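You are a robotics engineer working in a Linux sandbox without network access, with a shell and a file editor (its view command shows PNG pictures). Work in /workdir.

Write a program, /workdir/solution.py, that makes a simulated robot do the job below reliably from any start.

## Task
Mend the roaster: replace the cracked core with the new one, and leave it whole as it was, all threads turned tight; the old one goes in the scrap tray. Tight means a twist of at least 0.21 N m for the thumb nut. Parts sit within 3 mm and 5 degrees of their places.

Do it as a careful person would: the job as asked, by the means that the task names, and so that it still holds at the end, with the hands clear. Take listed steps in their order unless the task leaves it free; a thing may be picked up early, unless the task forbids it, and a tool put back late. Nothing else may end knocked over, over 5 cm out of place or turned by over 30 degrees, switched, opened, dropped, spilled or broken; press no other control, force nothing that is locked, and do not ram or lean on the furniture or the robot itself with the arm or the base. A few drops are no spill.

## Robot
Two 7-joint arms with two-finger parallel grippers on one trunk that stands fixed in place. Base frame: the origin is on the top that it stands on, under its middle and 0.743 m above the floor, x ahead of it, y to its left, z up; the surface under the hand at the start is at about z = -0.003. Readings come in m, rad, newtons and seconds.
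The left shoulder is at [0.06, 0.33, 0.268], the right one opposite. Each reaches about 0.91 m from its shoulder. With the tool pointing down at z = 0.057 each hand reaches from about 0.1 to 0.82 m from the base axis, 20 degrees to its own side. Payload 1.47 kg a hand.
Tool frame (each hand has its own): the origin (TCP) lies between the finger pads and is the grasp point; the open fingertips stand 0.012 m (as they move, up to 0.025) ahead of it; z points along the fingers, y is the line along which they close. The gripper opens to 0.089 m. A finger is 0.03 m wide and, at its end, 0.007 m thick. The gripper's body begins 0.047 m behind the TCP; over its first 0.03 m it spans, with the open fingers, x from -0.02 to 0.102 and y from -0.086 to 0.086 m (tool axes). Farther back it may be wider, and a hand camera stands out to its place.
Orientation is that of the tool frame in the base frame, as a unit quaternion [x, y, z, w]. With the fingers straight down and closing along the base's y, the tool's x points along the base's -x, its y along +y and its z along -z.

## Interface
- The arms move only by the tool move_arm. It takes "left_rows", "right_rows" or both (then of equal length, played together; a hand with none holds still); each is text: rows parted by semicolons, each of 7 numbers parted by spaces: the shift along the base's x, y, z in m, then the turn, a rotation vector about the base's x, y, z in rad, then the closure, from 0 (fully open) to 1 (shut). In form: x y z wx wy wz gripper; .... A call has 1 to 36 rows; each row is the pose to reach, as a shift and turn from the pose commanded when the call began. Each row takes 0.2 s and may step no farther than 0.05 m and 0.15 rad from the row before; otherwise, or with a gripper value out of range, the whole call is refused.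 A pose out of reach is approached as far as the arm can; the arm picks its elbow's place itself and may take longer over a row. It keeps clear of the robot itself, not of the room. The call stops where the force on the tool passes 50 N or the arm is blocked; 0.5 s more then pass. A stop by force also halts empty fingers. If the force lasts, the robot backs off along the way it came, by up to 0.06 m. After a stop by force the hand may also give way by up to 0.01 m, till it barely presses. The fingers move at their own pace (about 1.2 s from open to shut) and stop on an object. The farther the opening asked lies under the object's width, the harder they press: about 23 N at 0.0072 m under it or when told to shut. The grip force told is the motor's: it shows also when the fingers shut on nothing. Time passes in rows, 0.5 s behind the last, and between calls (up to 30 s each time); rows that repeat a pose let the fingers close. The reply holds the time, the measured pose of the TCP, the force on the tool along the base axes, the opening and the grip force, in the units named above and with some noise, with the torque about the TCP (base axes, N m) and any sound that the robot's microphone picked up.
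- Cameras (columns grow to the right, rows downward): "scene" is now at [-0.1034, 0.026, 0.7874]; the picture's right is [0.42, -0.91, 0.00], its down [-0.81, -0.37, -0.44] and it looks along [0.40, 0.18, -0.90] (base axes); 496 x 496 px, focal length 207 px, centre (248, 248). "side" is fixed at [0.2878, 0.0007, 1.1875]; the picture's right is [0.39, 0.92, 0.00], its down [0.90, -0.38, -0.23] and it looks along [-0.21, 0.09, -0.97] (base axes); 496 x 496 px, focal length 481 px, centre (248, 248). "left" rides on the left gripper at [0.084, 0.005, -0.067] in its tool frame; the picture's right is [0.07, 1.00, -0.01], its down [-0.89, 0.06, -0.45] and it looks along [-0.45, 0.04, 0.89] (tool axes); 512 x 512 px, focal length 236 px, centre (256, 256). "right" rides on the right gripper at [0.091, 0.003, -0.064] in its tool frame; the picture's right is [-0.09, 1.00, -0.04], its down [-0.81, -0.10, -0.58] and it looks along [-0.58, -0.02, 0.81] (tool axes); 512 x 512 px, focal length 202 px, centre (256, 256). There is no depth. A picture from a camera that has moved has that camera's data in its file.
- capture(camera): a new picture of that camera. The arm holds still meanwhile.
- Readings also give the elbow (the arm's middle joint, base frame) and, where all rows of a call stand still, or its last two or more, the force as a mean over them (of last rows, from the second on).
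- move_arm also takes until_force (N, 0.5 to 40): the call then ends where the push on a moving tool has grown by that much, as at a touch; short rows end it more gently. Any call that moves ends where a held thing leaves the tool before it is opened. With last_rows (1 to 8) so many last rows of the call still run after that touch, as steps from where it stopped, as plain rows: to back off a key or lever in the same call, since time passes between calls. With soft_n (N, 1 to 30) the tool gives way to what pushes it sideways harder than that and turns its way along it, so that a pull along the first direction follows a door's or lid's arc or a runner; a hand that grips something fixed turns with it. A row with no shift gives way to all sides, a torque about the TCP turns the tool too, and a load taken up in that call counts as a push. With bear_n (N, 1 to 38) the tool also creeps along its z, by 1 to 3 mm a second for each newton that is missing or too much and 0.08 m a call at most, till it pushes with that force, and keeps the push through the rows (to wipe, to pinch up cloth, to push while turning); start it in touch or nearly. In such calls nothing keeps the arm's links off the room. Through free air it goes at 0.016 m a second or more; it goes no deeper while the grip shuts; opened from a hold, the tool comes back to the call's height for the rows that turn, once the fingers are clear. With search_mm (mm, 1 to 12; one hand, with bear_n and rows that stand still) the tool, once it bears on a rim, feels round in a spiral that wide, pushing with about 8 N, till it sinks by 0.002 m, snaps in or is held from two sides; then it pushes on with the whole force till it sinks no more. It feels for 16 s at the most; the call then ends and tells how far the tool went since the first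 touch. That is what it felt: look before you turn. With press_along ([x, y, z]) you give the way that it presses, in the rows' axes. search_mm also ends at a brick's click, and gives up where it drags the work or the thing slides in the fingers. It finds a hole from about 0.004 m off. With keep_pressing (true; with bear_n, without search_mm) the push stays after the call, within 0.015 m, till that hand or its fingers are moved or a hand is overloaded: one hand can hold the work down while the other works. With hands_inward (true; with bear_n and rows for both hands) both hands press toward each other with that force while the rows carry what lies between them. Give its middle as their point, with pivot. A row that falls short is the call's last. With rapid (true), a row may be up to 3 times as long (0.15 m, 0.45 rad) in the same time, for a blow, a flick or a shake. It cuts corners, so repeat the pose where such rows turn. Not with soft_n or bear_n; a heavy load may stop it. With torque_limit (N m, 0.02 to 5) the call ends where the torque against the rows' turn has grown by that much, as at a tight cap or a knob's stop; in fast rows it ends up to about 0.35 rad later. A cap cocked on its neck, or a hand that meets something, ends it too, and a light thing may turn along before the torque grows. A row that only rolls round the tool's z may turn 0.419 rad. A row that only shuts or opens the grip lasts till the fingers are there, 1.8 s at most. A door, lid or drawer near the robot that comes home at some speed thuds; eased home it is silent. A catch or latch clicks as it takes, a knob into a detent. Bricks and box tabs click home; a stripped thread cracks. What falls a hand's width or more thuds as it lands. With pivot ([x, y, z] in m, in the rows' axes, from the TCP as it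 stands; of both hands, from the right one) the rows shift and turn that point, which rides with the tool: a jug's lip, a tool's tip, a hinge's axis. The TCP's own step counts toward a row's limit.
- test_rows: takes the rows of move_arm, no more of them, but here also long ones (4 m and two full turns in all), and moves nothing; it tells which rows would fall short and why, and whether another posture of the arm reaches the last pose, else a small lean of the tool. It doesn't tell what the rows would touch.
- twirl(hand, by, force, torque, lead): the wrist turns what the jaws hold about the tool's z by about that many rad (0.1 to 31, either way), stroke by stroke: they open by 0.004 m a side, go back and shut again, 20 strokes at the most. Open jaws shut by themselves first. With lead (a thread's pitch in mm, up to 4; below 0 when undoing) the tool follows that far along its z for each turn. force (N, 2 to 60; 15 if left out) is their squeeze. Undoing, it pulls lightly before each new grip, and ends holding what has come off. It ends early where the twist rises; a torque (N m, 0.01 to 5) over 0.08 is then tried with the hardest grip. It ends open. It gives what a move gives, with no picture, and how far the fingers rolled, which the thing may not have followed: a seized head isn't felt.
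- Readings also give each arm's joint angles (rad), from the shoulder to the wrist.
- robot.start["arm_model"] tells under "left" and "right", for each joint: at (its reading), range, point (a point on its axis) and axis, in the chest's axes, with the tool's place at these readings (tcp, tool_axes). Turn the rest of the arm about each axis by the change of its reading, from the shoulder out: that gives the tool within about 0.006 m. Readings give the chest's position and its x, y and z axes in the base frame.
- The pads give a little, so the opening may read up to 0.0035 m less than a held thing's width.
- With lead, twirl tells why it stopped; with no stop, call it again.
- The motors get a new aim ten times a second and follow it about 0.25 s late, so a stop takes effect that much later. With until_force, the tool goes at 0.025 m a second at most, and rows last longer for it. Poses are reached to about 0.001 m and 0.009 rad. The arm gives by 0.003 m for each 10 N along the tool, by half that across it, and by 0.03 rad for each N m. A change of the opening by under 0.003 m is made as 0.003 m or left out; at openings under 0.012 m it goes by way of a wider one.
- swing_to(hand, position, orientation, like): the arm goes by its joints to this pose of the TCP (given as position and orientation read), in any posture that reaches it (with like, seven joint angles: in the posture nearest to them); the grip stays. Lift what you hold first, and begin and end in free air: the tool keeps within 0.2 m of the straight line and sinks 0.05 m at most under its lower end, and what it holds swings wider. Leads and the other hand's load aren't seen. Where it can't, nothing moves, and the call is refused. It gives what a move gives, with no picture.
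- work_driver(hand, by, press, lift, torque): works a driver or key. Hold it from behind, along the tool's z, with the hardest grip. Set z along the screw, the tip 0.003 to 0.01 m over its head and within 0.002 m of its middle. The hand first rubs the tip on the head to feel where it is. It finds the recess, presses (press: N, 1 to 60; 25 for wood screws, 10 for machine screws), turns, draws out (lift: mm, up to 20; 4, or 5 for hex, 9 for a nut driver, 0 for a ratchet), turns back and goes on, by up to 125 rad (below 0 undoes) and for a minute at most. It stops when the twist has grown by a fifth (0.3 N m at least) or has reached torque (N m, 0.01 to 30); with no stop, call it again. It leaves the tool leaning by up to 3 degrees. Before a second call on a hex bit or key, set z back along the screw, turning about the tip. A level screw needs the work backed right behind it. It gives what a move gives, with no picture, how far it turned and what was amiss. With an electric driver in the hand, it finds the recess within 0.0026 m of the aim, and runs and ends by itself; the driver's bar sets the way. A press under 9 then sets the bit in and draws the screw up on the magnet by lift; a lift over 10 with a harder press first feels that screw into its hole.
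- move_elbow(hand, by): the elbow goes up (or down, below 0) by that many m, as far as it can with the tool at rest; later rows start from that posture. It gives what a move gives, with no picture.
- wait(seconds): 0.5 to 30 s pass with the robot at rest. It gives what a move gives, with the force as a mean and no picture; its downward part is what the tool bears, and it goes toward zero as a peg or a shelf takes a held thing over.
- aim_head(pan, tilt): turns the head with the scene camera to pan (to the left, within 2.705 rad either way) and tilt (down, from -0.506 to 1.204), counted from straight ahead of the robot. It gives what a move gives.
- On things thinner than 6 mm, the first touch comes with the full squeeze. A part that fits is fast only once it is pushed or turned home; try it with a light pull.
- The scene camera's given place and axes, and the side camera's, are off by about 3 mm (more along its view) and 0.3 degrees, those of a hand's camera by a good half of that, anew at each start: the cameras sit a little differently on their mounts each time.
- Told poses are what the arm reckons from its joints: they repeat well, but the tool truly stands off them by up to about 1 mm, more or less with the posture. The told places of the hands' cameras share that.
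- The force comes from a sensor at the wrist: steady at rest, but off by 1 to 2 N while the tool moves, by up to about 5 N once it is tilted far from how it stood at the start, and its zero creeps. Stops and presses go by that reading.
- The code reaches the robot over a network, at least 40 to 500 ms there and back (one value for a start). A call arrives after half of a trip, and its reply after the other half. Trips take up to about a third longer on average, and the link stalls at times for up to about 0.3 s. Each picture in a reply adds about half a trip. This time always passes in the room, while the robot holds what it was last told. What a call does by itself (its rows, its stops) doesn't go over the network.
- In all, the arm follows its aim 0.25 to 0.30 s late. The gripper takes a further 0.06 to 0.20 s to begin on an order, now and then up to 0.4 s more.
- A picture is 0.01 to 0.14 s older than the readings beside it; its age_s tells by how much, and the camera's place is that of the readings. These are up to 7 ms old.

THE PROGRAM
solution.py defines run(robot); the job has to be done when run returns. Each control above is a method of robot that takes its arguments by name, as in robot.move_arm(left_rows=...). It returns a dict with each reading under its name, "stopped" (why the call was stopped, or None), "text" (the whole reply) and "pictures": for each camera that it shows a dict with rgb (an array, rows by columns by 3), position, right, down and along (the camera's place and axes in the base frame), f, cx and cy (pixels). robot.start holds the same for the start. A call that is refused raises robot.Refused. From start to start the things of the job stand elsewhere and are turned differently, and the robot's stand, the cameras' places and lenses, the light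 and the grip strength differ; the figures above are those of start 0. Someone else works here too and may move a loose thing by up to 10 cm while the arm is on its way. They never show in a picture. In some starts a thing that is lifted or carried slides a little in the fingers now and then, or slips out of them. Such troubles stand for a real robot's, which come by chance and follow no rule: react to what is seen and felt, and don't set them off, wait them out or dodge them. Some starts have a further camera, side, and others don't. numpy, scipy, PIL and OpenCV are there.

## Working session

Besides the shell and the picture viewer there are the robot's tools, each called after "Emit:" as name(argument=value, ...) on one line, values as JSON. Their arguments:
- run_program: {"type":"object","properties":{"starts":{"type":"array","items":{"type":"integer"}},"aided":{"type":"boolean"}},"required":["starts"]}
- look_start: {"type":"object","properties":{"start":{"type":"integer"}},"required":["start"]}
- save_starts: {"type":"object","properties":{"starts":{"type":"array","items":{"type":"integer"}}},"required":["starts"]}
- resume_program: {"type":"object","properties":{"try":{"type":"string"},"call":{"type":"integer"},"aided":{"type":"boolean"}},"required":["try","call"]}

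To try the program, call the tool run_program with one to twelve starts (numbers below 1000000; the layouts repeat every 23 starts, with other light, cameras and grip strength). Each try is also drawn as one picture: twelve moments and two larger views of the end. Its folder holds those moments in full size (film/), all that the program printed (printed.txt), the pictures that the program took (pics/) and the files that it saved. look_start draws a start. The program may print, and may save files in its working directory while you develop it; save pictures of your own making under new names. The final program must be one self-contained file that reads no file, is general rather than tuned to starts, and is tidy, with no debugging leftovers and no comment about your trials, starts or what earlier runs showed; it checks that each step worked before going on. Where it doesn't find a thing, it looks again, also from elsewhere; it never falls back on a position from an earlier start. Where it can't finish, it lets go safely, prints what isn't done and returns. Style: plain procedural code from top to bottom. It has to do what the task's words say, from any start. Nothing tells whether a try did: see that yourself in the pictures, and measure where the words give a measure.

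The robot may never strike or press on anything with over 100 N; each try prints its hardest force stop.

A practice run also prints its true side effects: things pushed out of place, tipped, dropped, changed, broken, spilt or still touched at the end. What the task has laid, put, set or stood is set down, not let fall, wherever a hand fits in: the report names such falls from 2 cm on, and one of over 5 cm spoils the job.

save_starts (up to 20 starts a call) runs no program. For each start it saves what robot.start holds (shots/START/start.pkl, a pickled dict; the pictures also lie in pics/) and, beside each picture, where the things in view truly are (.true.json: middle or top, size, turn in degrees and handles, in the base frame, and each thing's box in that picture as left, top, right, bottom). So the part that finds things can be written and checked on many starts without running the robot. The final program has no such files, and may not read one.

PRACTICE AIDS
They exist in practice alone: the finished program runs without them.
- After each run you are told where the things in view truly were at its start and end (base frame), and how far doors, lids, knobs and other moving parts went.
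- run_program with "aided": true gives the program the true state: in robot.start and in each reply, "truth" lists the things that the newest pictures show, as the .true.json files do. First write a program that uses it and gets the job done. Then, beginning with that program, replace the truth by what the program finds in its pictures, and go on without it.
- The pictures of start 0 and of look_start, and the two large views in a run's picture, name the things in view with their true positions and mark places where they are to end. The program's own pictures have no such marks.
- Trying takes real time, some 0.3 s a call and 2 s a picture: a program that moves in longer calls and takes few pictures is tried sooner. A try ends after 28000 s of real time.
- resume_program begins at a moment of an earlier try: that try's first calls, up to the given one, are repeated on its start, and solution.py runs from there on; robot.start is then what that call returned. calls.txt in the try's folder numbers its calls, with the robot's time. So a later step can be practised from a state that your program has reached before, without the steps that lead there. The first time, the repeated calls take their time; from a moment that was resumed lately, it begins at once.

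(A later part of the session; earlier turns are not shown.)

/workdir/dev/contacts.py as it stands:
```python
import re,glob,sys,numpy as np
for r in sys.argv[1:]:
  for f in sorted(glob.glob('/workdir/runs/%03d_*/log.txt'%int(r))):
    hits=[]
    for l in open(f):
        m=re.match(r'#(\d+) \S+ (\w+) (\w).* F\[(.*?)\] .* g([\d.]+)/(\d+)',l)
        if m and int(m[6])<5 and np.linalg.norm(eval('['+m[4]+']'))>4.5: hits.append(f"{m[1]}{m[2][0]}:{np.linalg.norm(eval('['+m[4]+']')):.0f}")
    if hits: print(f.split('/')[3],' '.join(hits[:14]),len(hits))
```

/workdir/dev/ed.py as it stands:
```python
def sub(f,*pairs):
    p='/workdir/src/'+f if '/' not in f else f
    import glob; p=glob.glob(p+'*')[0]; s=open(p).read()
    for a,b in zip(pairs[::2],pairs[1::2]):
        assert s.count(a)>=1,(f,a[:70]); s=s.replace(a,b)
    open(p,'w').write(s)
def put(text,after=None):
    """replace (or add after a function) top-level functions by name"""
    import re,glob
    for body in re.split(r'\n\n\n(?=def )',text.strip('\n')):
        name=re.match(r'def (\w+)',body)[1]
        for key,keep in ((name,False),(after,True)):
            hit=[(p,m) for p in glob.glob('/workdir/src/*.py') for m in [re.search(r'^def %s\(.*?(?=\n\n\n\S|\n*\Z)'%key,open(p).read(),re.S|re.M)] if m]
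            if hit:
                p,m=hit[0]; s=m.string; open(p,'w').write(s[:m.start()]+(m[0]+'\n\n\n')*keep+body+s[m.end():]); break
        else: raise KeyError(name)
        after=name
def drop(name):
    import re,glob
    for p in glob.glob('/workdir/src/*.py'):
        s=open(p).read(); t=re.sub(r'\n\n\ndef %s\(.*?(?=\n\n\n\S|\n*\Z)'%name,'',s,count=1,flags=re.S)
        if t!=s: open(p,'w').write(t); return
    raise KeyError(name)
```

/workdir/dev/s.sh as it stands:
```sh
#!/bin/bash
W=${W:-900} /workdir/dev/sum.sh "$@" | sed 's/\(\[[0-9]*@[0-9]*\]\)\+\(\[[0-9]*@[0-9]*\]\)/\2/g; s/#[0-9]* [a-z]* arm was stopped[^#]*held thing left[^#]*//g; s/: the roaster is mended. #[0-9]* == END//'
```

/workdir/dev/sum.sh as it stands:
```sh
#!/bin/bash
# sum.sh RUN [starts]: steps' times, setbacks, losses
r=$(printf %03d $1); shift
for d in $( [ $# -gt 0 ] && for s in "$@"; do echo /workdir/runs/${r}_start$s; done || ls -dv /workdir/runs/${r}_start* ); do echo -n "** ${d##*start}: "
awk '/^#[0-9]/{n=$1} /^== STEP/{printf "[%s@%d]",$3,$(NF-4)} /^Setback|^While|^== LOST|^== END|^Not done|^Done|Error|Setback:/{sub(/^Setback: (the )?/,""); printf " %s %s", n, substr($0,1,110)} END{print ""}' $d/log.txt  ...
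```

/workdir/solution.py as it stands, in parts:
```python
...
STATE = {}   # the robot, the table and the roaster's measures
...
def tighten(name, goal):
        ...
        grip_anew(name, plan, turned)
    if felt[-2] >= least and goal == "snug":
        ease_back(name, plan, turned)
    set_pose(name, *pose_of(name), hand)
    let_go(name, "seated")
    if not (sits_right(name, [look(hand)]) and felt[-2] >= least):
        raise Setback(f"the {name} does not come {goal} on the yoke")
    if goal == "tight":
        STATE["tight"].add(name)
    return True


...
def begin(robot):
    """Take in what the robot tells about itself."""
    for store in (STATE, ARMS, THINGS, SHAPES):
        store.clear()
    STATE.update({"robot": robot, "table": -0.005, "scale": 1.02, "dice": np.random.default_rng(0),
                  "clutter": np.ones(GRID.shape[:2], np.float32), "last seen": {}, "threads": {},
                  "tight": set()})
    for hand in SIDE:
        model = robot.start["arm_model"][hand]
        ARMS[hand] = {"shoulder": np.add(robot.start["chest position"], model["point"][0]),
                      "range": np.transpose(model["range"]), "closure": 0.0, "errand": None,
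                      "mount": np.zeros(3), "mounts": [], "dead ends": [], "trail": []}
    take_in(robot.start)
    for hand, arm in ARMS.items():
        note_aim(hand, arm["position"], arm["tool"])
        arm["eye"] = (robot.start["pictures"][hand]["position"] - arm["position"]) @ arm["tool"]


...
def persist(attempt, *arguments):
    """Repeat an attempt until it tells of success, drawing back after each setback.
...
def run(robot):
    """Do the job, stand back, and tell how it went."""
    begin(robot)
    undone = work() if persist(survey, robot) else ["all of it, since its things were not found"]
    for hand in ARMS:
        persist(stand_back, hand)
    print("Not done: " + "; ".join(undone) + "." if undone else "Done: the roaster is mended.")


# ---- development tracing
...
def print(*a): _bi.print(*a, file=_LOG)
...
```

Emit:
run_program(starts=[170,171,172,173,174,175,176,177,178,179,182,185])

```text
start 170: the program ran to its end; ended at 1114 s after 750 calls; force stops 0; side effects: none; picture: runs/069_start170/film.png
truly, at the start (base frame, m): roaster base middle [0.15, -0.15, 0.087], turned -73.0 degrees; new core middle [0.042, 0.188, 0.058], turned -93.0 degrees; roaster jacket middle [0.156, -0.148, 0.107], turned -73.0 degrees; clamp yoke middle [0.156, -0.148, 0.162], turned -73.0 degrees; roaster lid middle [0.156, -0.148, 0.198], turned -73.0 degrees; thumb nut middle [0.134, -0.078, 0.175], turned -73.0 degrees; thumb nut middle [0.178, -0.218, 0.175], turned -73.0 degrees; scrap tray top [0.235, -0.477, 0.0], turned -96.0 degrees; leaflet middle [0.443, -0.205, 0.13], turned -89.0 degrees
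truly, at the end (base frame, m): roaster base middle [0.15, -0.15, 0.087], turned -73.0 degrees; new core middle [0.156, -0.148, 0.087], turned 87.0 degrees; roaster jacket middle [0.155, -0.148, 0.107], turned 17.0 degrees; clamp yoke middle [0.155, -0.148, 0.162], turned -73.0 degrees; roaster lid middle [0.155, -0.146, 0.198], turned -95.0 degrees; thumb nut middle [0.134, -0.078, 0.175], turned -24.0 degrees; thumb nut middle [0.176, -0.218, 0.175], turned -104.0 degrees; cracked core middle [0.235, -0.477, 0.062], turned -31.0 degrees; scrap tray top [0.235, -0.477, 0.0], turned -96.0 degrees; scrap tray middle [0.235, -0.477, 0.012], turned -96.0 degrees; leaflet middle [0.443, -0.205, 0.13], turned -89.0 degrees

start 171: the program ran to its end; ended at 992 s after 681 calls; force stops 0; side effects: none; picture: runs/069_start171/film.png
truly, at the start (base frame, m): roaster base middle [0.224, 0.136, 0.093], turned -75.0 degrees; new core middle [0.177, 0.573, 0.063], turned -95.0 degrees; roaster jacket middle [0.23, 0.138, 0.113], turned -75.0 degrees; clamp yoke middle [0.23, 0.138, 0.169], turned -75.0 degrees; roaster lid middle [0.23, 0.138, 0.207], turned -75.0 degrees; thumb nut middle [0.211, 0.211, 0.183], turned -75.0 degrees; thumb nut middle [0.249, 0.065, 0.183], turned -75.0 degrees; scrap tray top [0.174, -0.168, 0.003], turned -109.0 degrees; leaflet middle [0.502, 0.209, 0.122], turned -104.0 degrees
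truly, at the end (base frame, m): roaster base middle [0.224, 0.137, 0.093], turned -75.0 degrees; new core middle [0.229, 0.139, 0.093], turned -175.0 degrees; roaster jacket middle [0.23, 0.139, 0.113], turned -75.0 degrees; clamp yoke middle [0.23, 0.139, 0.169], turned -75.0 degrees; roaster lid middle [0.23, 0.139, 0.207], turned -53.0 degrees; thumb nut middle [0.21, 0.211, 0.183], turned 26.0 degrees; thumb nut middle [0.249, 0.066, 0.183], turned -178.0 degrees; cracked core middle [0.174, -0.169, 0.067], turned -112.0 degrees; scrap tray top [0.174, -0.168, 0.003], turned -109.0 degrees; scrap tray middle [0.174, -0.168, 0.015], turned -109.0 degrees

start 172: the program ran to its end; ended at 1019 s after 708 calls; force stops 0; side effects: none; picture: runs/069_start172/film.png
truly, at the start (base frame, m): roaster base middle [0.168, -0.117, 0.087], turned -81.0 degrees; new core middle [0.02, 0.17, 0.056], turned -105.0 degrees; roaster jacket middle [0.174, -0.116, 0.108], turned -81.0 degrees; clamp yoke middle [0.174, -0.116, 0.165], turned -81.0 degrees; roaster lid middle [0.174, -0.116, 0.203], turned -81.0 degrees; thumb nut middle [0.162, -0.04, 0.179], turned -81.0 degrees; thumb nut middle [0.186, -0.192, 0.179], turned -81.0 degrees; leaflet middle [0.451, -0.188, 0.131], turned -102.0 degrees; wire basket middle [0.485, 0.259, 0.054], turned -118.0 degrees
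truly, at the end (base frame, m): roaster base middle [0.168, -0.117, 0.087], turned -81.0 degrees; new core middle [0.175, -0.116, 0.087], turned 175.0 degrees; roaster jacket middle [0.174, -0.117, 0.108], turned -79.0 degrees; clamp yoke middle [0.174, -0.115, 0.165], turned -81.0 degrees; roaster lid middle [0.174, -0.116, 0.203], turned -80.0 degrees; thumb nut middle [0.162, -0.041, 0.179], turned 0.0 degrees; thumb nut middle [0.186, -0.192, 0.179], turned 119.0 degrees; cracked core middle [0.082, -0.516, 0.06], turned -164.0 degrees; scrap tray middle [0.083, -0.517, 0.006], turned -91.0 degrees

start 173: the program ran to its end; ended at 989 s after 586 calls; force stops 0; side effects: none; picture: runs/069_start173/film.png
truly, at the start (base frame, m): roaster base middle [0.201, -0.105, 0.093], turned -60.0 degrees; new core middle [0.092, 0.145, 0.061], turned -135.0 degrees; roaster jacket middle [0.206, -0.102, 0.114], turned -60.0 degrees; clamp yoke middle [0.206, -0.102, 0.174], turned -60.0 degrees; roaster lid middle [0.206, -0.102, 0.214], turned -60.0 degrees; thumb nut middle [0.167, -0.033, 0.188], turned -60.0 degrees; thumb nut middle [0.246, -0.171, 0.188], turned -60.0 degrees; scrap tray top [0.14, -0.494, -0.002], turned -91.0 degrees; leaflet middle [0.484, -0.097, 0.131], turned -85.0 degrees
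truly, at the end (base frame, m): roaster base middle [0.201, -0.105, 0.093], turned -61.0 degrees; new core middle [0.206, -0.103, 0.093], turned -129.0 degrees; roaster jacket middle [0.206, -0.101, 0.114], turned 7.0 degrees; clamp yoke middle [0.206, -0.101, 0.174], turned -61.0 degrees; roaster lid middle [0.206, -0.1, 0.214], turned 98.0 degrees; thumb nut middle [0.167, -0.033, 0.188], turned -17.0 degrees; thumb nut middle [0.246, -0.172, 0.188], turned 106.0 degrees; cracked core middle [0.139, -0.493, 0.065], turned -22.0 degrees; scrap tray top [0.14, -0.494, -0.002], turned -91.0 degrees; scrap tray middle [0.14, -0.494, 0.009], turned -91.0 degrees; leaflet middle [0.484, -0.097, 0.131], turned -85.0 degrees

start 174: the program ran to its end; ended at 1220 s after 812 calls; force stops 0; side effects: none; picture: runs/069_start174/film.png
truly, at the start (base frame, m): roaster base middle [0.172, -0.162, 0.091], turned -107.0 degrees; new core middle [0.004, 0.176, 0.06], turned -44.0 degrees; roaster jacket middle [0.178, -0.164, 0.112], turned -107.0 degrees; clamp yoke middle [0.178, -0.164, 0.17], turned -107.0 degrees; roaster lid middle [0.178, -0.164, 0.209], turned -107.0 degrees; thumb nut middle [0.2, -0.09, 0.184], turned -107.0 degrees; thumb nut middle [0.156, -0.238, 0.184], turned -107.0 degrees; scrap tray top [0.126, -0.533, -0.001], turned -89.0 degrees; leaflet middle [0.444, -0.108, 0.123], turned -101.0 degrees
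truly, at the end (base frame, m): roaster base middle [0.172, -0.162, 0.091], turned -107.0 degrees; new core middle [0.179, -0.164, 0.092], turned 36.0 degrees; roaster jacket middle [0.179, -0.164, 0.112], turned -36.0 degrees; clamp yoke middle [0.178, -0.163, 0.17], turned -106.0 degrees; roaster lid middle [0.18, -0.163, 0.209], turned -39.0 degrees; thumb nut middle [0.2, -0.09, 0.184], turned -136.0 degrees; thumb nut middle [0.156, -0.238, 0.184], turned -62.0 degrees; cracked core middle [0.129, -0.528, 0.064], turned -44.0 degrees; scrap tray top [0.126, -0.533, -0.001], turned -89.0 degrees; scrap tray middle [0.126, -0.533, 0.009], turned -89.0 degrees; leaflet middle [0.444, -0.108, 0.123], turned -101.0 degrees

start 175: the program ran to its end; ended at 895 s after 658 calls; force stops 0; side effects: none; picture: runs/069_start175/film.png
truly, at the start (base frame, m): roaster base middle [0.227, -0.127, 0.093], turned -65.0 degrees; new core middle [0.114, 0.192, 0.062], turned -125.0 degrees; roaster jacket middle [0.232, -0.125, 0.113], turned -65.0 degrees; clamp yoke middle [0.232, -0.125, 0.17], turned -65.0 degrees; roaster lid middle [0.232, -0.125, 0.208], turned -65.0 degrees; thumb nut middle [0.2, -0.056, 0.184], turned -65.0 degrees; thumb nut middle [0.265, -0.193, 0.184], turned -65.0 degrees; scrap tray top [0.18, -0.532, 0.002], turned -72.0 degrees; leaflet middle [0.483, -0.16, 0.13], turned -95.0 degrees
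truly, at the end (base frame, m): roaster base middle [0.227, -0.127, 0.093], turned -65.0 degrees; new core middle [0.233, -0.124, 0.093], turned -123.0 degrees; roaster jacket middle [0.233, -0.124, 0.113], turned 3.0 degrees; clamp yoke middle [0.233, -0.123, 0.17], turned -65.0 degrees; roaster lid middle [0.233, -0.124, 0.208], turned -64.0 degrees; thumb nut middle [0.2, -0.056, 0.184], turned -115.0 degrees; thumb nut middle [0.265, -0.193, 0.184], turned 156.0 degrees; cracked core middle [0.181, -0.531, 0.066], turned -74.0 degrees; scrap tray top [0.18, -0.532, 0.002], turned -72.0 degrees; scrap tray middle [0.18, -0.532, 0.013], turned -72.0 degrees; leaflet middle [0.483, -0.16, 0.13], turned -95.0 degrees

start 176: the program ran to its end; ended at 1144 s after 786 calls; force stops 0; side effects: none; picture: runs/069_start176/film.png
truly, at the start (base frame, m): roaster base middle [0.147, -0.131, 0.081], turned -83.0 degrees; new core middle [0.142, 0.175, 0.053], turned -111.0 degrees; roaster jacket middle [0.153, -0.13, 0.1], turned -83.0 degrees; clamp yoke middle [0.153, -0.13, 0.153], turned -83.0 degrees; roaster lid middle [0.153, -0.13, 0.188], turned -83.0 degrees; thumb nut middle [0.145, -0.06, 0.166], turned -83.0 degrees; thumb nut middle [0.161, -0.2, 0.166], turned -83.0 degrees; scrap tray top [0.147, -0.546, -0.002], turned -76.0 degrees; leaflet middle [0.399, -0.298, 0.132], turned -88.0 degrees
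truly, at the end (base frame, m): roaster base middle [0.148, -0.131, 0.081], turned -84.0 degrees; new core middle [0.154, -0.13, 0.081], turned -128.0 degrees; roaster jacket middle [0.154, -0.13, 0.1], turned -39.0 degrees; clamp yoke middle [0.154, -0.13, 0.153], turned -84.0 degrees; roaster lid middle [0.154, -0.129, 0.188], turned -150.0 degrees; thumb nut middle [0.146, -0.06, 0.166], turned -11.0 degrees; thumb nut middle [0.161, -0.201, 0.166], turned 157.0 degrees; cracked core middle [0.148, -0.544, 0.057], turned -112.0 degrees; scrap tray top [0.147, -0.546, -0.002], turned -76.0 degrees; scrap tray middle [0.147, -0.546, 0.009], turned -76.0 degrees; wire basket middle [0.42, 0.232, 0.05], turned -117.0 degrees

start 177: the program ran to its end; ended at 1079 s after 656 calls; force stops 0; side effects: none; picture: runs/069_start177/film.png
truly, at the start (base frame, m): roaster base middle [0.245, 0.204, 0.09], turned -135.0 degrees; new core middle [0.275, 0.465, 0.059], turned -72.0 degrees; roaster jacket middle [0.249, 0.2, 0.111], turned -135.0 degrees; clamp yoke middle [0.249, 0.2, 0.169], turned -135.0 degrees; roaster lid middle [0.249, 0.2, 0.207], turned -135.0 degrees; thumb nut middle [0.304, 0.255, 0.183], turned -135.0 degrees; thumb nut middle [0.195, 0.145, 0.183], turned -135.0 degrees; scrap tray top [0.173, -0.162, -0.002], turned -90.0 degrees; leaflet middle [0.485, 0.168, 0.117], turned -91.0 degrees
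truly, at the end (base frame, m): roaster base middle [0.245, 0.204, 0.09], turned -135.0 degrees; new core middle [0.249, 0.2, 0.09], turned -143.0 degrees; roaster jacket middle [0.25, 0.199, 0.111], turned -130.0 degrees; clamp yoke middle [0.249, 0.199, 0.169], turned -135.0 degrees; roaster lid middle [0.249, 0.199, 0.207], turned 7.0 degrees; thumb nut middle [0.304, 0.255, 0.183], turned 91.0 degrees; thumb nut middle [0.195, 0.145, 0.183], turned -13.0 degrees; cracked core middle [0.176, -0.163, 0.063], turned -151.0 degrees; scrap tray top [0.173, -0.162, -0.002], turned -90.0 degrees; scrap tray middle [0.173, -0.162, 0.01], turned -90.0 degrees

start 178: the program ran to its end; ended at 1598 s after 1298 calls; force stops 0; side effects: none; picture: runs/069_start178/film.png
truly, at the start (base frame, m): roaster base middle [0.108, -0.156, 0.079], turned -106.0 degrees; new core middle [0.152, 0.2, 0.051], turned -59.0 degrees; roaster jacket middle [0.114, -0.158, 0.098], turned -106.0 degrees; clamp yoke middle [0.114, -0.158, 0.151], turned -106.0 degrees; roaster lid middle [0.114, -0.158, 0.185], turned -106.0 degrees; thumb nut middle [0.133, -0.091, 0.163], turned -106.0 degrees; thumb nut middle [0.095, -0.225, 0.163], turned -106.0 degrees; scrap tray top [0.038, -0.561, -0.004], turned -85.0 degrees; leaflet middle [0.363, -0.212, 0.12], turned -107.0 degrees; wire basket middle [0.46, 0.145, 0.048], turned -83.0 degrees
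truly, at the end (base frame, m): roaster base middle [0.107, -0.157, 0.079], turned -107.0 degrees; new core middle [0.112, -0.159, 0.08], turned 140.0 degrees; roaster jacket middle [0.112, -0.159, 0.098], turned 142.0 degrees; clamp yoke middle [0.112, -0.159, 0.15], turned -108.0 degrees; roaster lid middle [0.113, -0.16, 0.185], turned -104.0 degrees; thumb nut middle [0.133, -0.092, 0.163], turned -165.0 degrees; thumb nut middle [0.091, -0.225, 0.163], turned -110.0 degrees; cracked core middle [0.042, -0.559, 0.055], turned -173.0 degrees; scrap tray top [0.038, -0.561, -0.004], turned -85.0 degrees; scrap tray middle [0.038, -0.561, 0.007], turned -85.0 degrees; leaflet middle [0.363, -0.212, 0.12], turned -107.0 degrees

start 179: the program ran to its end; ended at 919 s after 663 calls; force stops 0; side effects: none; picture: runs/069_start179/film.png
truly, at the start (base frame, m): roaster base middle [0.161, -0.084, 0.079], turned -93.0 degrees; new core middle [0.003, 0.145, 0.051], turned -42.0 degrees; roaster jacket middle [0.167, -0.084, 0.098], turned -93.0 degrees; clamp yoke middle [0.167, -0.084, 0.152], turned -93.0 degrees; roaster lid middle [0.167, -0.084, 0.187], turned -93.0 degrees; thumb nut middle [0.171, -0.013, 0.164], turned -93.0 degrees; thumb nut middle [0.163, -0.155, 0.164], turned -93.0 degrees; scrap tray top [0.158, -0.485, -0.005], turned -89.0 degrees; leaflet middle [0.488, -0.264, 0.117], turned -98.0 degrees
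truly, at the end (base frame, m): roaster base middle [0.162, -0.084, 0.079], turned -93.0 degrees; new core middle [0.168, -0.084, 0.08], turned -107.0 degrees; roaster jacket middle [0.169, -0.085, 0.098], turned -98.0 degrees; clamp yoke middle [0.168, -0.085, 0.152], turned -94.0 degrees; roaster lid middle [0.168, -0.085, 0.187], turned -71.0 degrees; thumb nut middle [0.172, -0.014, 0.164], turned -143.0 degrees; thumb nut middle [0.164, -0.156, 0.164], turned 103.0 degrees; cracked core middle [0.159, -0.484, 0.055], turned -37.0 degrees; scrap tray top [0.158, -0.485, -0.005], turned -89.0 degrees; wire basket middle [0.444, 0.278, 0.055], turned -62.0 degrees; scrap tray middle [0.158, -0.485, 0.005], turned -89.0 degrees; leaflet middle [0.488, -0.264, 0.117], turned -98.0 degrees

start 182: the program ran to its end; ended at 1927 s after 1598 calls; force stops 0; side effects: none; picture: runs/069_start182/film.png
truly, at the start (base frame, m): roaster base middle [0.104, -0.157, 0.085], turned 84.0 degrees; new core middle [0.135, -0.451, 0.058], turned 118.0 degrees; roaster jacket middle [0.098, -0.156, 0.104], turned 84.0 degrees; clamp yoke middle [0.098, -0.156, 0.156], turned 84.0 degrees; roaster lid middle [0.098, -0.156, 0.191], turned 84.0 degrees; thumb nut middle [0.091, -0.226, 0.169], turned 84.0 degrees; thumb nut middle [0.105, -0.087, 0.169], turned 84.0 degrees; scrap tray top [0.058, 0.184, 0.003], turned 99.0 degrees
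truly, at the end (base frame, m): roaster base middle [0.098, -0.163, 0.085], turned 86.0 degrees; new core middle [0.092, -0.163, 0.086], turned -140.0 degrees; roaster jacket middle [0.092, -0.162, 0.104], turned 63.0 degrees; clamp yoke middle [0.092, -0.163, 0.156], turned 86.0 degrees; roaster lid middle [0.093, -0.163, 0.191], turned 89.0 degrees; thumb nut middle [0.087, -0.232, 0.169], turned 34.0 degrees; thumb nut middle [0.098, -0.093, 0.169], turned 133.0 degrees; cracked core middle [0.056, 0.182, 0.061], turned 89.0 degrees; scrap tray top [0.058, 0.184, 0.003], turned 99.0 degrees; scrap tray middle [0.058, 0.184, 0.013], turned 99.0 degrees

start 185: the program ran to its end; ended at 2313 s after 1528 calls; force stops 0; side effects: none; picture: runs/069_start185/film.png
truly, at the start (base frame, m): roaster base middle [0.039, 0.17, 0.079], turned 88.0 degrees; new core middle [0.091, -0.233, 0.051], turned 100.0 degrees; roaster jacket middle [0.034, 0.17, 0.097], turned 88.0 degrees; clamp yoke middle [0.034, 0.17, 0.149], turned 88.0 degrees; roaster lid middle [0.034, 0.17, 0.184], turned 88.0 degrees; thumb nut middle [0.032, 0.101, 0.162], turned 88.0 degrees; thumb nut middle [0.036, 0.239, 0.162], turned 88.0 degrees; scrap tray top [0.032, 0.492, -0.003], turned 96.0 degrees
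truly, at the end (base frame, m): roaster base middle [0.038, 0.174, 0.079], turned 90.0 degrees; new core middle [0.033, 0.174, 0.079], turned -43.0 degrees; roaster jacket middle [0.033, 0.174, 0.097], turned 157.0 degrees; clamp yoke middle [0.033, 0.174, 0.149], turned 90.0 degrees; roaster lid middle [0.033, 0.173, 0.184], turned -62.0 degrees; thumb nut middle [0.033, 0.105, 0.162], turned -24.0 degrees; thumb nut middle [0.033, 0.244, 0.162], turned 69.0 degrees; cracked core middle [0.032, 0.488, 0.055], turned -102.0 degrees; scrap tray top [0.032, 0.492, -0.003], turned 96.0 degrees; scrap tray middle [0.032, 0.492, 0.008], turned 96.0 degrees
```

```bash
cd /workdir; W=700 dev/s.sh 69 | head -40; for d in runs/069_*; do echo $d $(awk '/== STEP 1[345] /{printf "%s/%s ",p,l} /twist/{p=l;l=$2}' $d/log.txt) strays $(grep -c -E 'dq(0\.(1[5-9]|[2-9])|[1-9])' $d/log.txt) refused $(grep -c REFUSED $d/log.txt); done; python3 dev/contacts.py 69 | head -30
```

```text
** 170: [15@1059] #750 Done t 1113.5
** 171: [15@942] #681 Done t 992.1
** 172: [15@971] #708 Done t 1018.8
** 173: [15@914] #586 Done t 988.8
** 174: [15@1164] #812 Done t 1219.8
** 175: [15@842] #658 Done t 894.5
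** 176: [15@1085] #786 Done t 1144.2
** 177: [15@1024] #656 Done t 1079.2
** 178: [15@1541] #1298 Done t 1597.5
** 179: [15@858] #663 Done t 918.5
** 182: [15@1872] #1598 Done t 1926.6
** 185: [15@2206] #1476 lid has left the left hand. #1476 == LOST lid [0.127,-0.106,-0.002] [] #1528 Done t 2313.2
runs/069_start170 0.32/0.37 0.26/0.17 0.31/0.36 strays 1 refused 0
runs/069_start171 0.39/0.35 0.22/0.35 0.37/0.40 strays 1 refused 0
runs/069_start172 0.06/0.12 -0.00/0.12 0.04/0.11 strays 0 refused 0
runs/069_start173 0.34/0.49 0.36/0.41 0.16/0.38 strays 6 refused 0
runs/069_start174 0.29/0.36 0.23/0.29 0.23/0.33 strays 0 refused 0
runs/069_start175 0.35/0.35 0.23/0.28 0.07/0.03 strays 0 refused 0
runs/069_start176 0.29/0.24 0.21/0.38 0.41/0.35 strays 6 refused 0
runs/069_start177 0.34/0.37 0.44/0.36 0.40/0.40 strays 0 refused 0
runs/069_start178 0.27/0.23 0.24/0.31 0.08/0.06 strays 1 refused 0
runs/069_start179 0.19/0.20 0.20/0.17 0.29/0.17 strays 2 refused 0
runs/069_start182 0.26/0.15 -0.01/0.15 0.19/0.28 strays 3 refused 0
runs/069_start185 0.24/0.23 0.22/0.32 0.13/0.22 strays 2 refused 0
```

```bash
cd /workdir && for s in 172 175 178 179 182 185; do echo "** $s"; awk '/== STEP 1[2345] /{on=1; printf "\n%s %s: ",$4,$5} on&&/twist/{printf "%d ",$2*100+.5}' runs/069_start$s/log.txt | cut -c1-300 | grep nut; done; grep -il -E "crack(s|ing)?\b" runs/069_*/log.txt | head; grep -h -o -E "'(sound|heard)[^}]*" runs/069_*/log.txt | sort | uniq -c | head; awk '/== STEP 14 /{on=1} /== STEP 15/{on=0} on' runs/069_start172/log.txt | grep -v captu | cut -c1-150 | head -70
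```

```text
** 172
first nut: 6 3 8 19 20 22 18 25 22 27 18 23 35 28 29 25 21 18 15 9 10 6 12 
second nut: 4 17 31 29 24 21 20 16 14 11 8 1 21 32 27 25 21 17 14 10 7 0 12 
first nut: 4 19 27 31 24 20 7 20 15 12 8 4 19 27 27 27 24 17 17 14 12 4 11 
** 175
first nut: 6 1 15 21 21 26 20 24 27 35 35 
second nut: 26 32 31 27 22 16 16 11 8 1 18 31 37 29 24 22 15 14 11 6 4 23 28 
first nut: 0 15 30 33 28 25 21 19 13 10 6 0 17 28 33 27 25 22 17 15 8 7 3 
** 178
first nut: 16 19 16 17 20 24 27 25 28 29 30 21 19 18 16 12 7 3 8 20 27 27 23 
second nut: 30 22 21 13 14 14 5 0 13 24 31 
first nut: 10 19 31 24 22 17 12 10 7 6 1 9 26 31 26 23 17 18 15 11 8 6 
** 179
first nut: 17 17 14 15 17 19 24 24 23 24 18 19 15 15 11 6 3 0 15 25 21 22 17 19 19 17 12 11 7 5 2 14 24 22 17 19 16 11 8 6 -1 11 18 25 19 20 
second nut: 21 15 14 9 10 7 0 14 22 23 19 18 16 14 11 9 4 8 18 26 25 20 17 
first nut: 27 21 14 15 5 13 7 0 11 20 25 23 22 16 16 14 9 5 4 7 19 29 17 
** 182
first nut: 14 15 19 18 15 16 10 10 6 7 19 18 19 17 26 15 23 19 27 29 28 26 15 
second nut: 12 22 34 21 19 16 17 14 11 6 16 15 22 26 25 21 18 14 11 8 0 15 
first nut: 25 18 15 6 17 10 8 7 17 25 31 32 29 25 22 19 15 13 11 4 12 19 28 
** 185
first nut: 4 4 4 3 7 5 -1 0 1 0 1 -1 4 3 3 2 1 1 11 11 20 18 12 14 11 9 0 10 19 17 16 18 25 21 29 16 25 29 24 23 
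second nut: 24 29 22 22 18 14 10 2 4 7 18 28 27 24 21 17 10 8 6 -1 12 22 32 
first nut: 17 21 16 13 7 -1 5 -1 10 18 25 25 17 18 17 10 8 6 -1 5 13 22 
== STEP 14 first nut tight after call 636 t 937.7 scale 1.0510 table -0.0085
  plan right seated room 0.019 lean 0.00 stroke -5.2 [0.187,-0.192,0.171]
#637 940.7 swing r [0.1864,-0.1923,0.2485] y-2.75 F[-0.4,-0.3,0.8] Mz0.0 g0.0384/0 q[1.89,-1.42,-0.57,2.7,-0.58,1.8,-1.88] dq0.05   
   fit base+ seated 0.75 d[-0.2,0.2,0.1] 
   fit first nut seated 0.88 d[0.1,-0.,0.] 
#639 942.0 move_ r [0.1859,-0.1922,0.2254] y-2.75 F[-0.3,-0.2,0.7] Mz0.0 g0.0384/0   
   fit base+ seated 0.74 d[0.1,0.,0.2] 
   fit first nut seated 0.86 d[0.1,-0.,0.] 
#641 943.3 move_ r [0.1869,-0.1924,0.2254] y-2.75 F[-0.2,-0.5,0.7] Mz0.0 g0.0384/0   
#642 945.4 move_ r [0.1869,-0.1922,0.198] y-2.75 F[-0.5,-0.4,0.9] Mz-0.01 g0.0384/0 until=3.0  
#643 946.7 move_ r [0.1867,-0.1919,0.1981] y-2.75 F[-0.8,0.6,1.] Mz-0.03 g0.0275/21   
#644 947.5 move_ r [0.1867,-0.192,0.1979] y-2.79 F[-0.4,0.7,0.9] Mz0.03 g0.0273/22   
   twist 0.04
#645 948.4 move_ r [0.1869,-0.1919,0.1977] y-2.84 F[0.,-0.2,1.2] Mz0.18 g0.0273/22   
   twist 0.19
#646 949.3 move_ r [0.187,-0.1919,0.1976] y-2.89 F[0.2,-0.5,1.] Mz0.26 g0.0269/21   
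   twist 0.27
#647 950.2 move_ r [0.1874,-0.1919,0.1975] y-2.94 F[1.,0.,1.] Mz0.3 g0.0273/22   
   twist 0.31
#648 951.1 move_ r [0.1867,-0.192,0.1974] y-2.99 F[2.4,-1.4,0.8] Mz0.23 g0.0275/22   
   twist 0.24
#649 952.1 move_ r [0.1864,-0.192,0.1972] y-3.04 F[-3.1,0.1,0.7] Mz0.19 g0.0275/22   
   twist 0.20
#650 953.8 move_ r [0.1865,-0.1921,0.1972] y-3.10 F[0.6,-0.5,-1.6] Mz0.06 g0.0279/22   
   twist 0.07
#651 954.7 move_ r [0.1862,-0.1921,0.1972] y-3.14 F[-0.4,0.2,-2.] Mz0.19 g0.0279/22   
   twist 0.20
#652 955.6 move_ r [0.1866,-0.1921,0.1972] y3.09 F[0.6,-0.7,-2.1] Mz0.14 g0.0279/22   
   twist 0.15
#653 956.4 move_ r [0.1864,-0.1921,0.1972] y3.04 F[-0.4,-0.5,-2.1] Mz0.11 g0.0275/22   
   twist 0.12
#654 957.3 move_ r [0.1865,-0.1922,0.1972] y2.99 F[0.1,0.,-2.] Mz0.07 g0.0275/22   
   twist 0.08
#655 958.2 move_ r [0.1864,-0.1922,0.1973] y2.94 F[-0.2,0.1,-2.1] Mz0.03 g0.0273/22   
   twist 0.04
#656 959.1 move_ r [0.1864,-0.1922,0.1973] y2.89 F[0.1,-0.7,-2.2] Mz0.18 g0.0273/22   
   twist 0.19
#657 960.0 move_ r [0.1859,-0.1923,0.1973] y2.84 F[-0.4,-0.5,-2.] Mz0.26 g0.0273/22   
   twist 0.27
#658 960.9 move_ r [0.1866,-0.1927,0.1973] y2.79 F[-2.2,-0.7,-2.1] Mz0.26 g0.0273/22   
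   twist 0.27
#659 961.7 move_ r [0.1867,-0.1928,0.1972] y2.74 F[0.1,-0.6,-2.7] Mz0.26 g0.0275/22   
   twist 0.27
#660 962.6 move_ r [0.1865,-0.1925,0.1973] y2.69 F[-0.3,-4.3,-1.6] Mz0.23 g0.0275/22   
   twist 0.24
#661 963.5 move_ r [0.1861,-0.1926,0.1971] y2.64 F[-1.8,0.5,-2.3] Mz0.16 g0.0279/22   
   twist 0.17
#662 964.5 move_ r [0.1861,-0.1927,0.1971] y2.59 F[-0.1,0.2,-2.3] Mz0.16 g0.0279/22   
   twist 0.17
#663 965.4 move_ r [0.1862,-0.1923,0.1973] y2.54 F[-0.7,0.4,-2.] Mz0.13 g0.0275/22   
   twist 0.14
#664 966.3 move_ r [0.186,-0.1922,0.1973] y2.49 F[-0.4,0.1,-2.1] Mz0.11 g0.0275/21   
   twist 0.12
#665 967.2 move_ r [0.1859,-0.1921,0.1973] y2.44 F[-3.4,0.1,-1.5] Mz0.03 g0.0275/22   
   twist 0.04
#666 968.1 move_ r [0.1862,-0.1924,0.1973] y2.39 F[0.1,-0.6,-1.9] Mz0.1 g0.0273/22   
   twist 0.11
#667 970.1 move_ r [0.1861,-0.1926,0.1979] y2.39 F[-0.3,-0.4,-0.2] Mz-0.01 g0.0384/0   
#668 971.4 move_ r [0.1857,-0.1925,0.2481] y2.39 F[-0.3,-0.1,0.7] Mz0.0 g0.0384/0   
   fit base+ seated 0.72 d[-0.5,-0.5,0.4] 
   fit first nut seated 0.86 d[-0.6,-0.5,0.1] 
   sits first nut True [0.2,-0.1,-1.4]
```

```bash
cd /workdir && python3 - <<'E'
exec(open('dev/ed.py').read())
sub('70','''        STATE["tight"].add(name)
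''','''        STATE["tight"][name] = max(felt[-2], STATE["tight"].get(name, 0.0))
''')
sub('80','"tight": set()})','"tight": {}})','''        persist(stand_back, hand)
    print(''','''        persist(stand_back, hand)
    for name, twist in STATE["tight"].items():
        print(f"The {name} has taken a twist of {twist:.2f} N m.")
    print(''')
E
cat src/*.py > solution.py && python3 dev/lint.py | head -2; awk 'length>110' solution.py | head; python3 -m pyflakes solution.py; python3 -c "import solution"; grep -n '"tight"\]' solution.py; grep -n -i -E "open\(|pickle|truth|debug|trial|earlier|todo|start [0-9]|print\(" solution.py; cp solution.py /tmp/clean_070.py; rm -rf /tmp/src_070; cp -r src /tmp/src_070
```

```text
unused top ['run']
no doc []
2444:    stiff = name in STATE["tight"]
2462:        STATE["tight"][name] = max(felt[-2], STATE["tight"].get(name, 0.0))
2582:    undone = [f"tighten the {name}" for name in PARTS if "nut" in name and name not in STATE["tight"]]
2595:    for name, twist in STATE["tight"].items():
2262:            print(f"While drawing back, {setback}.")
2525:            print(f"Setback: {setback}.")
2596:        print(f"The {name} has taken a twist of {twist:.2f} N m.")
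2597:    print("Not done: " + "; ".join(undone) + "." if undone else "Done: the roaster is mended.")
python3.13: No module named pyflakes
```

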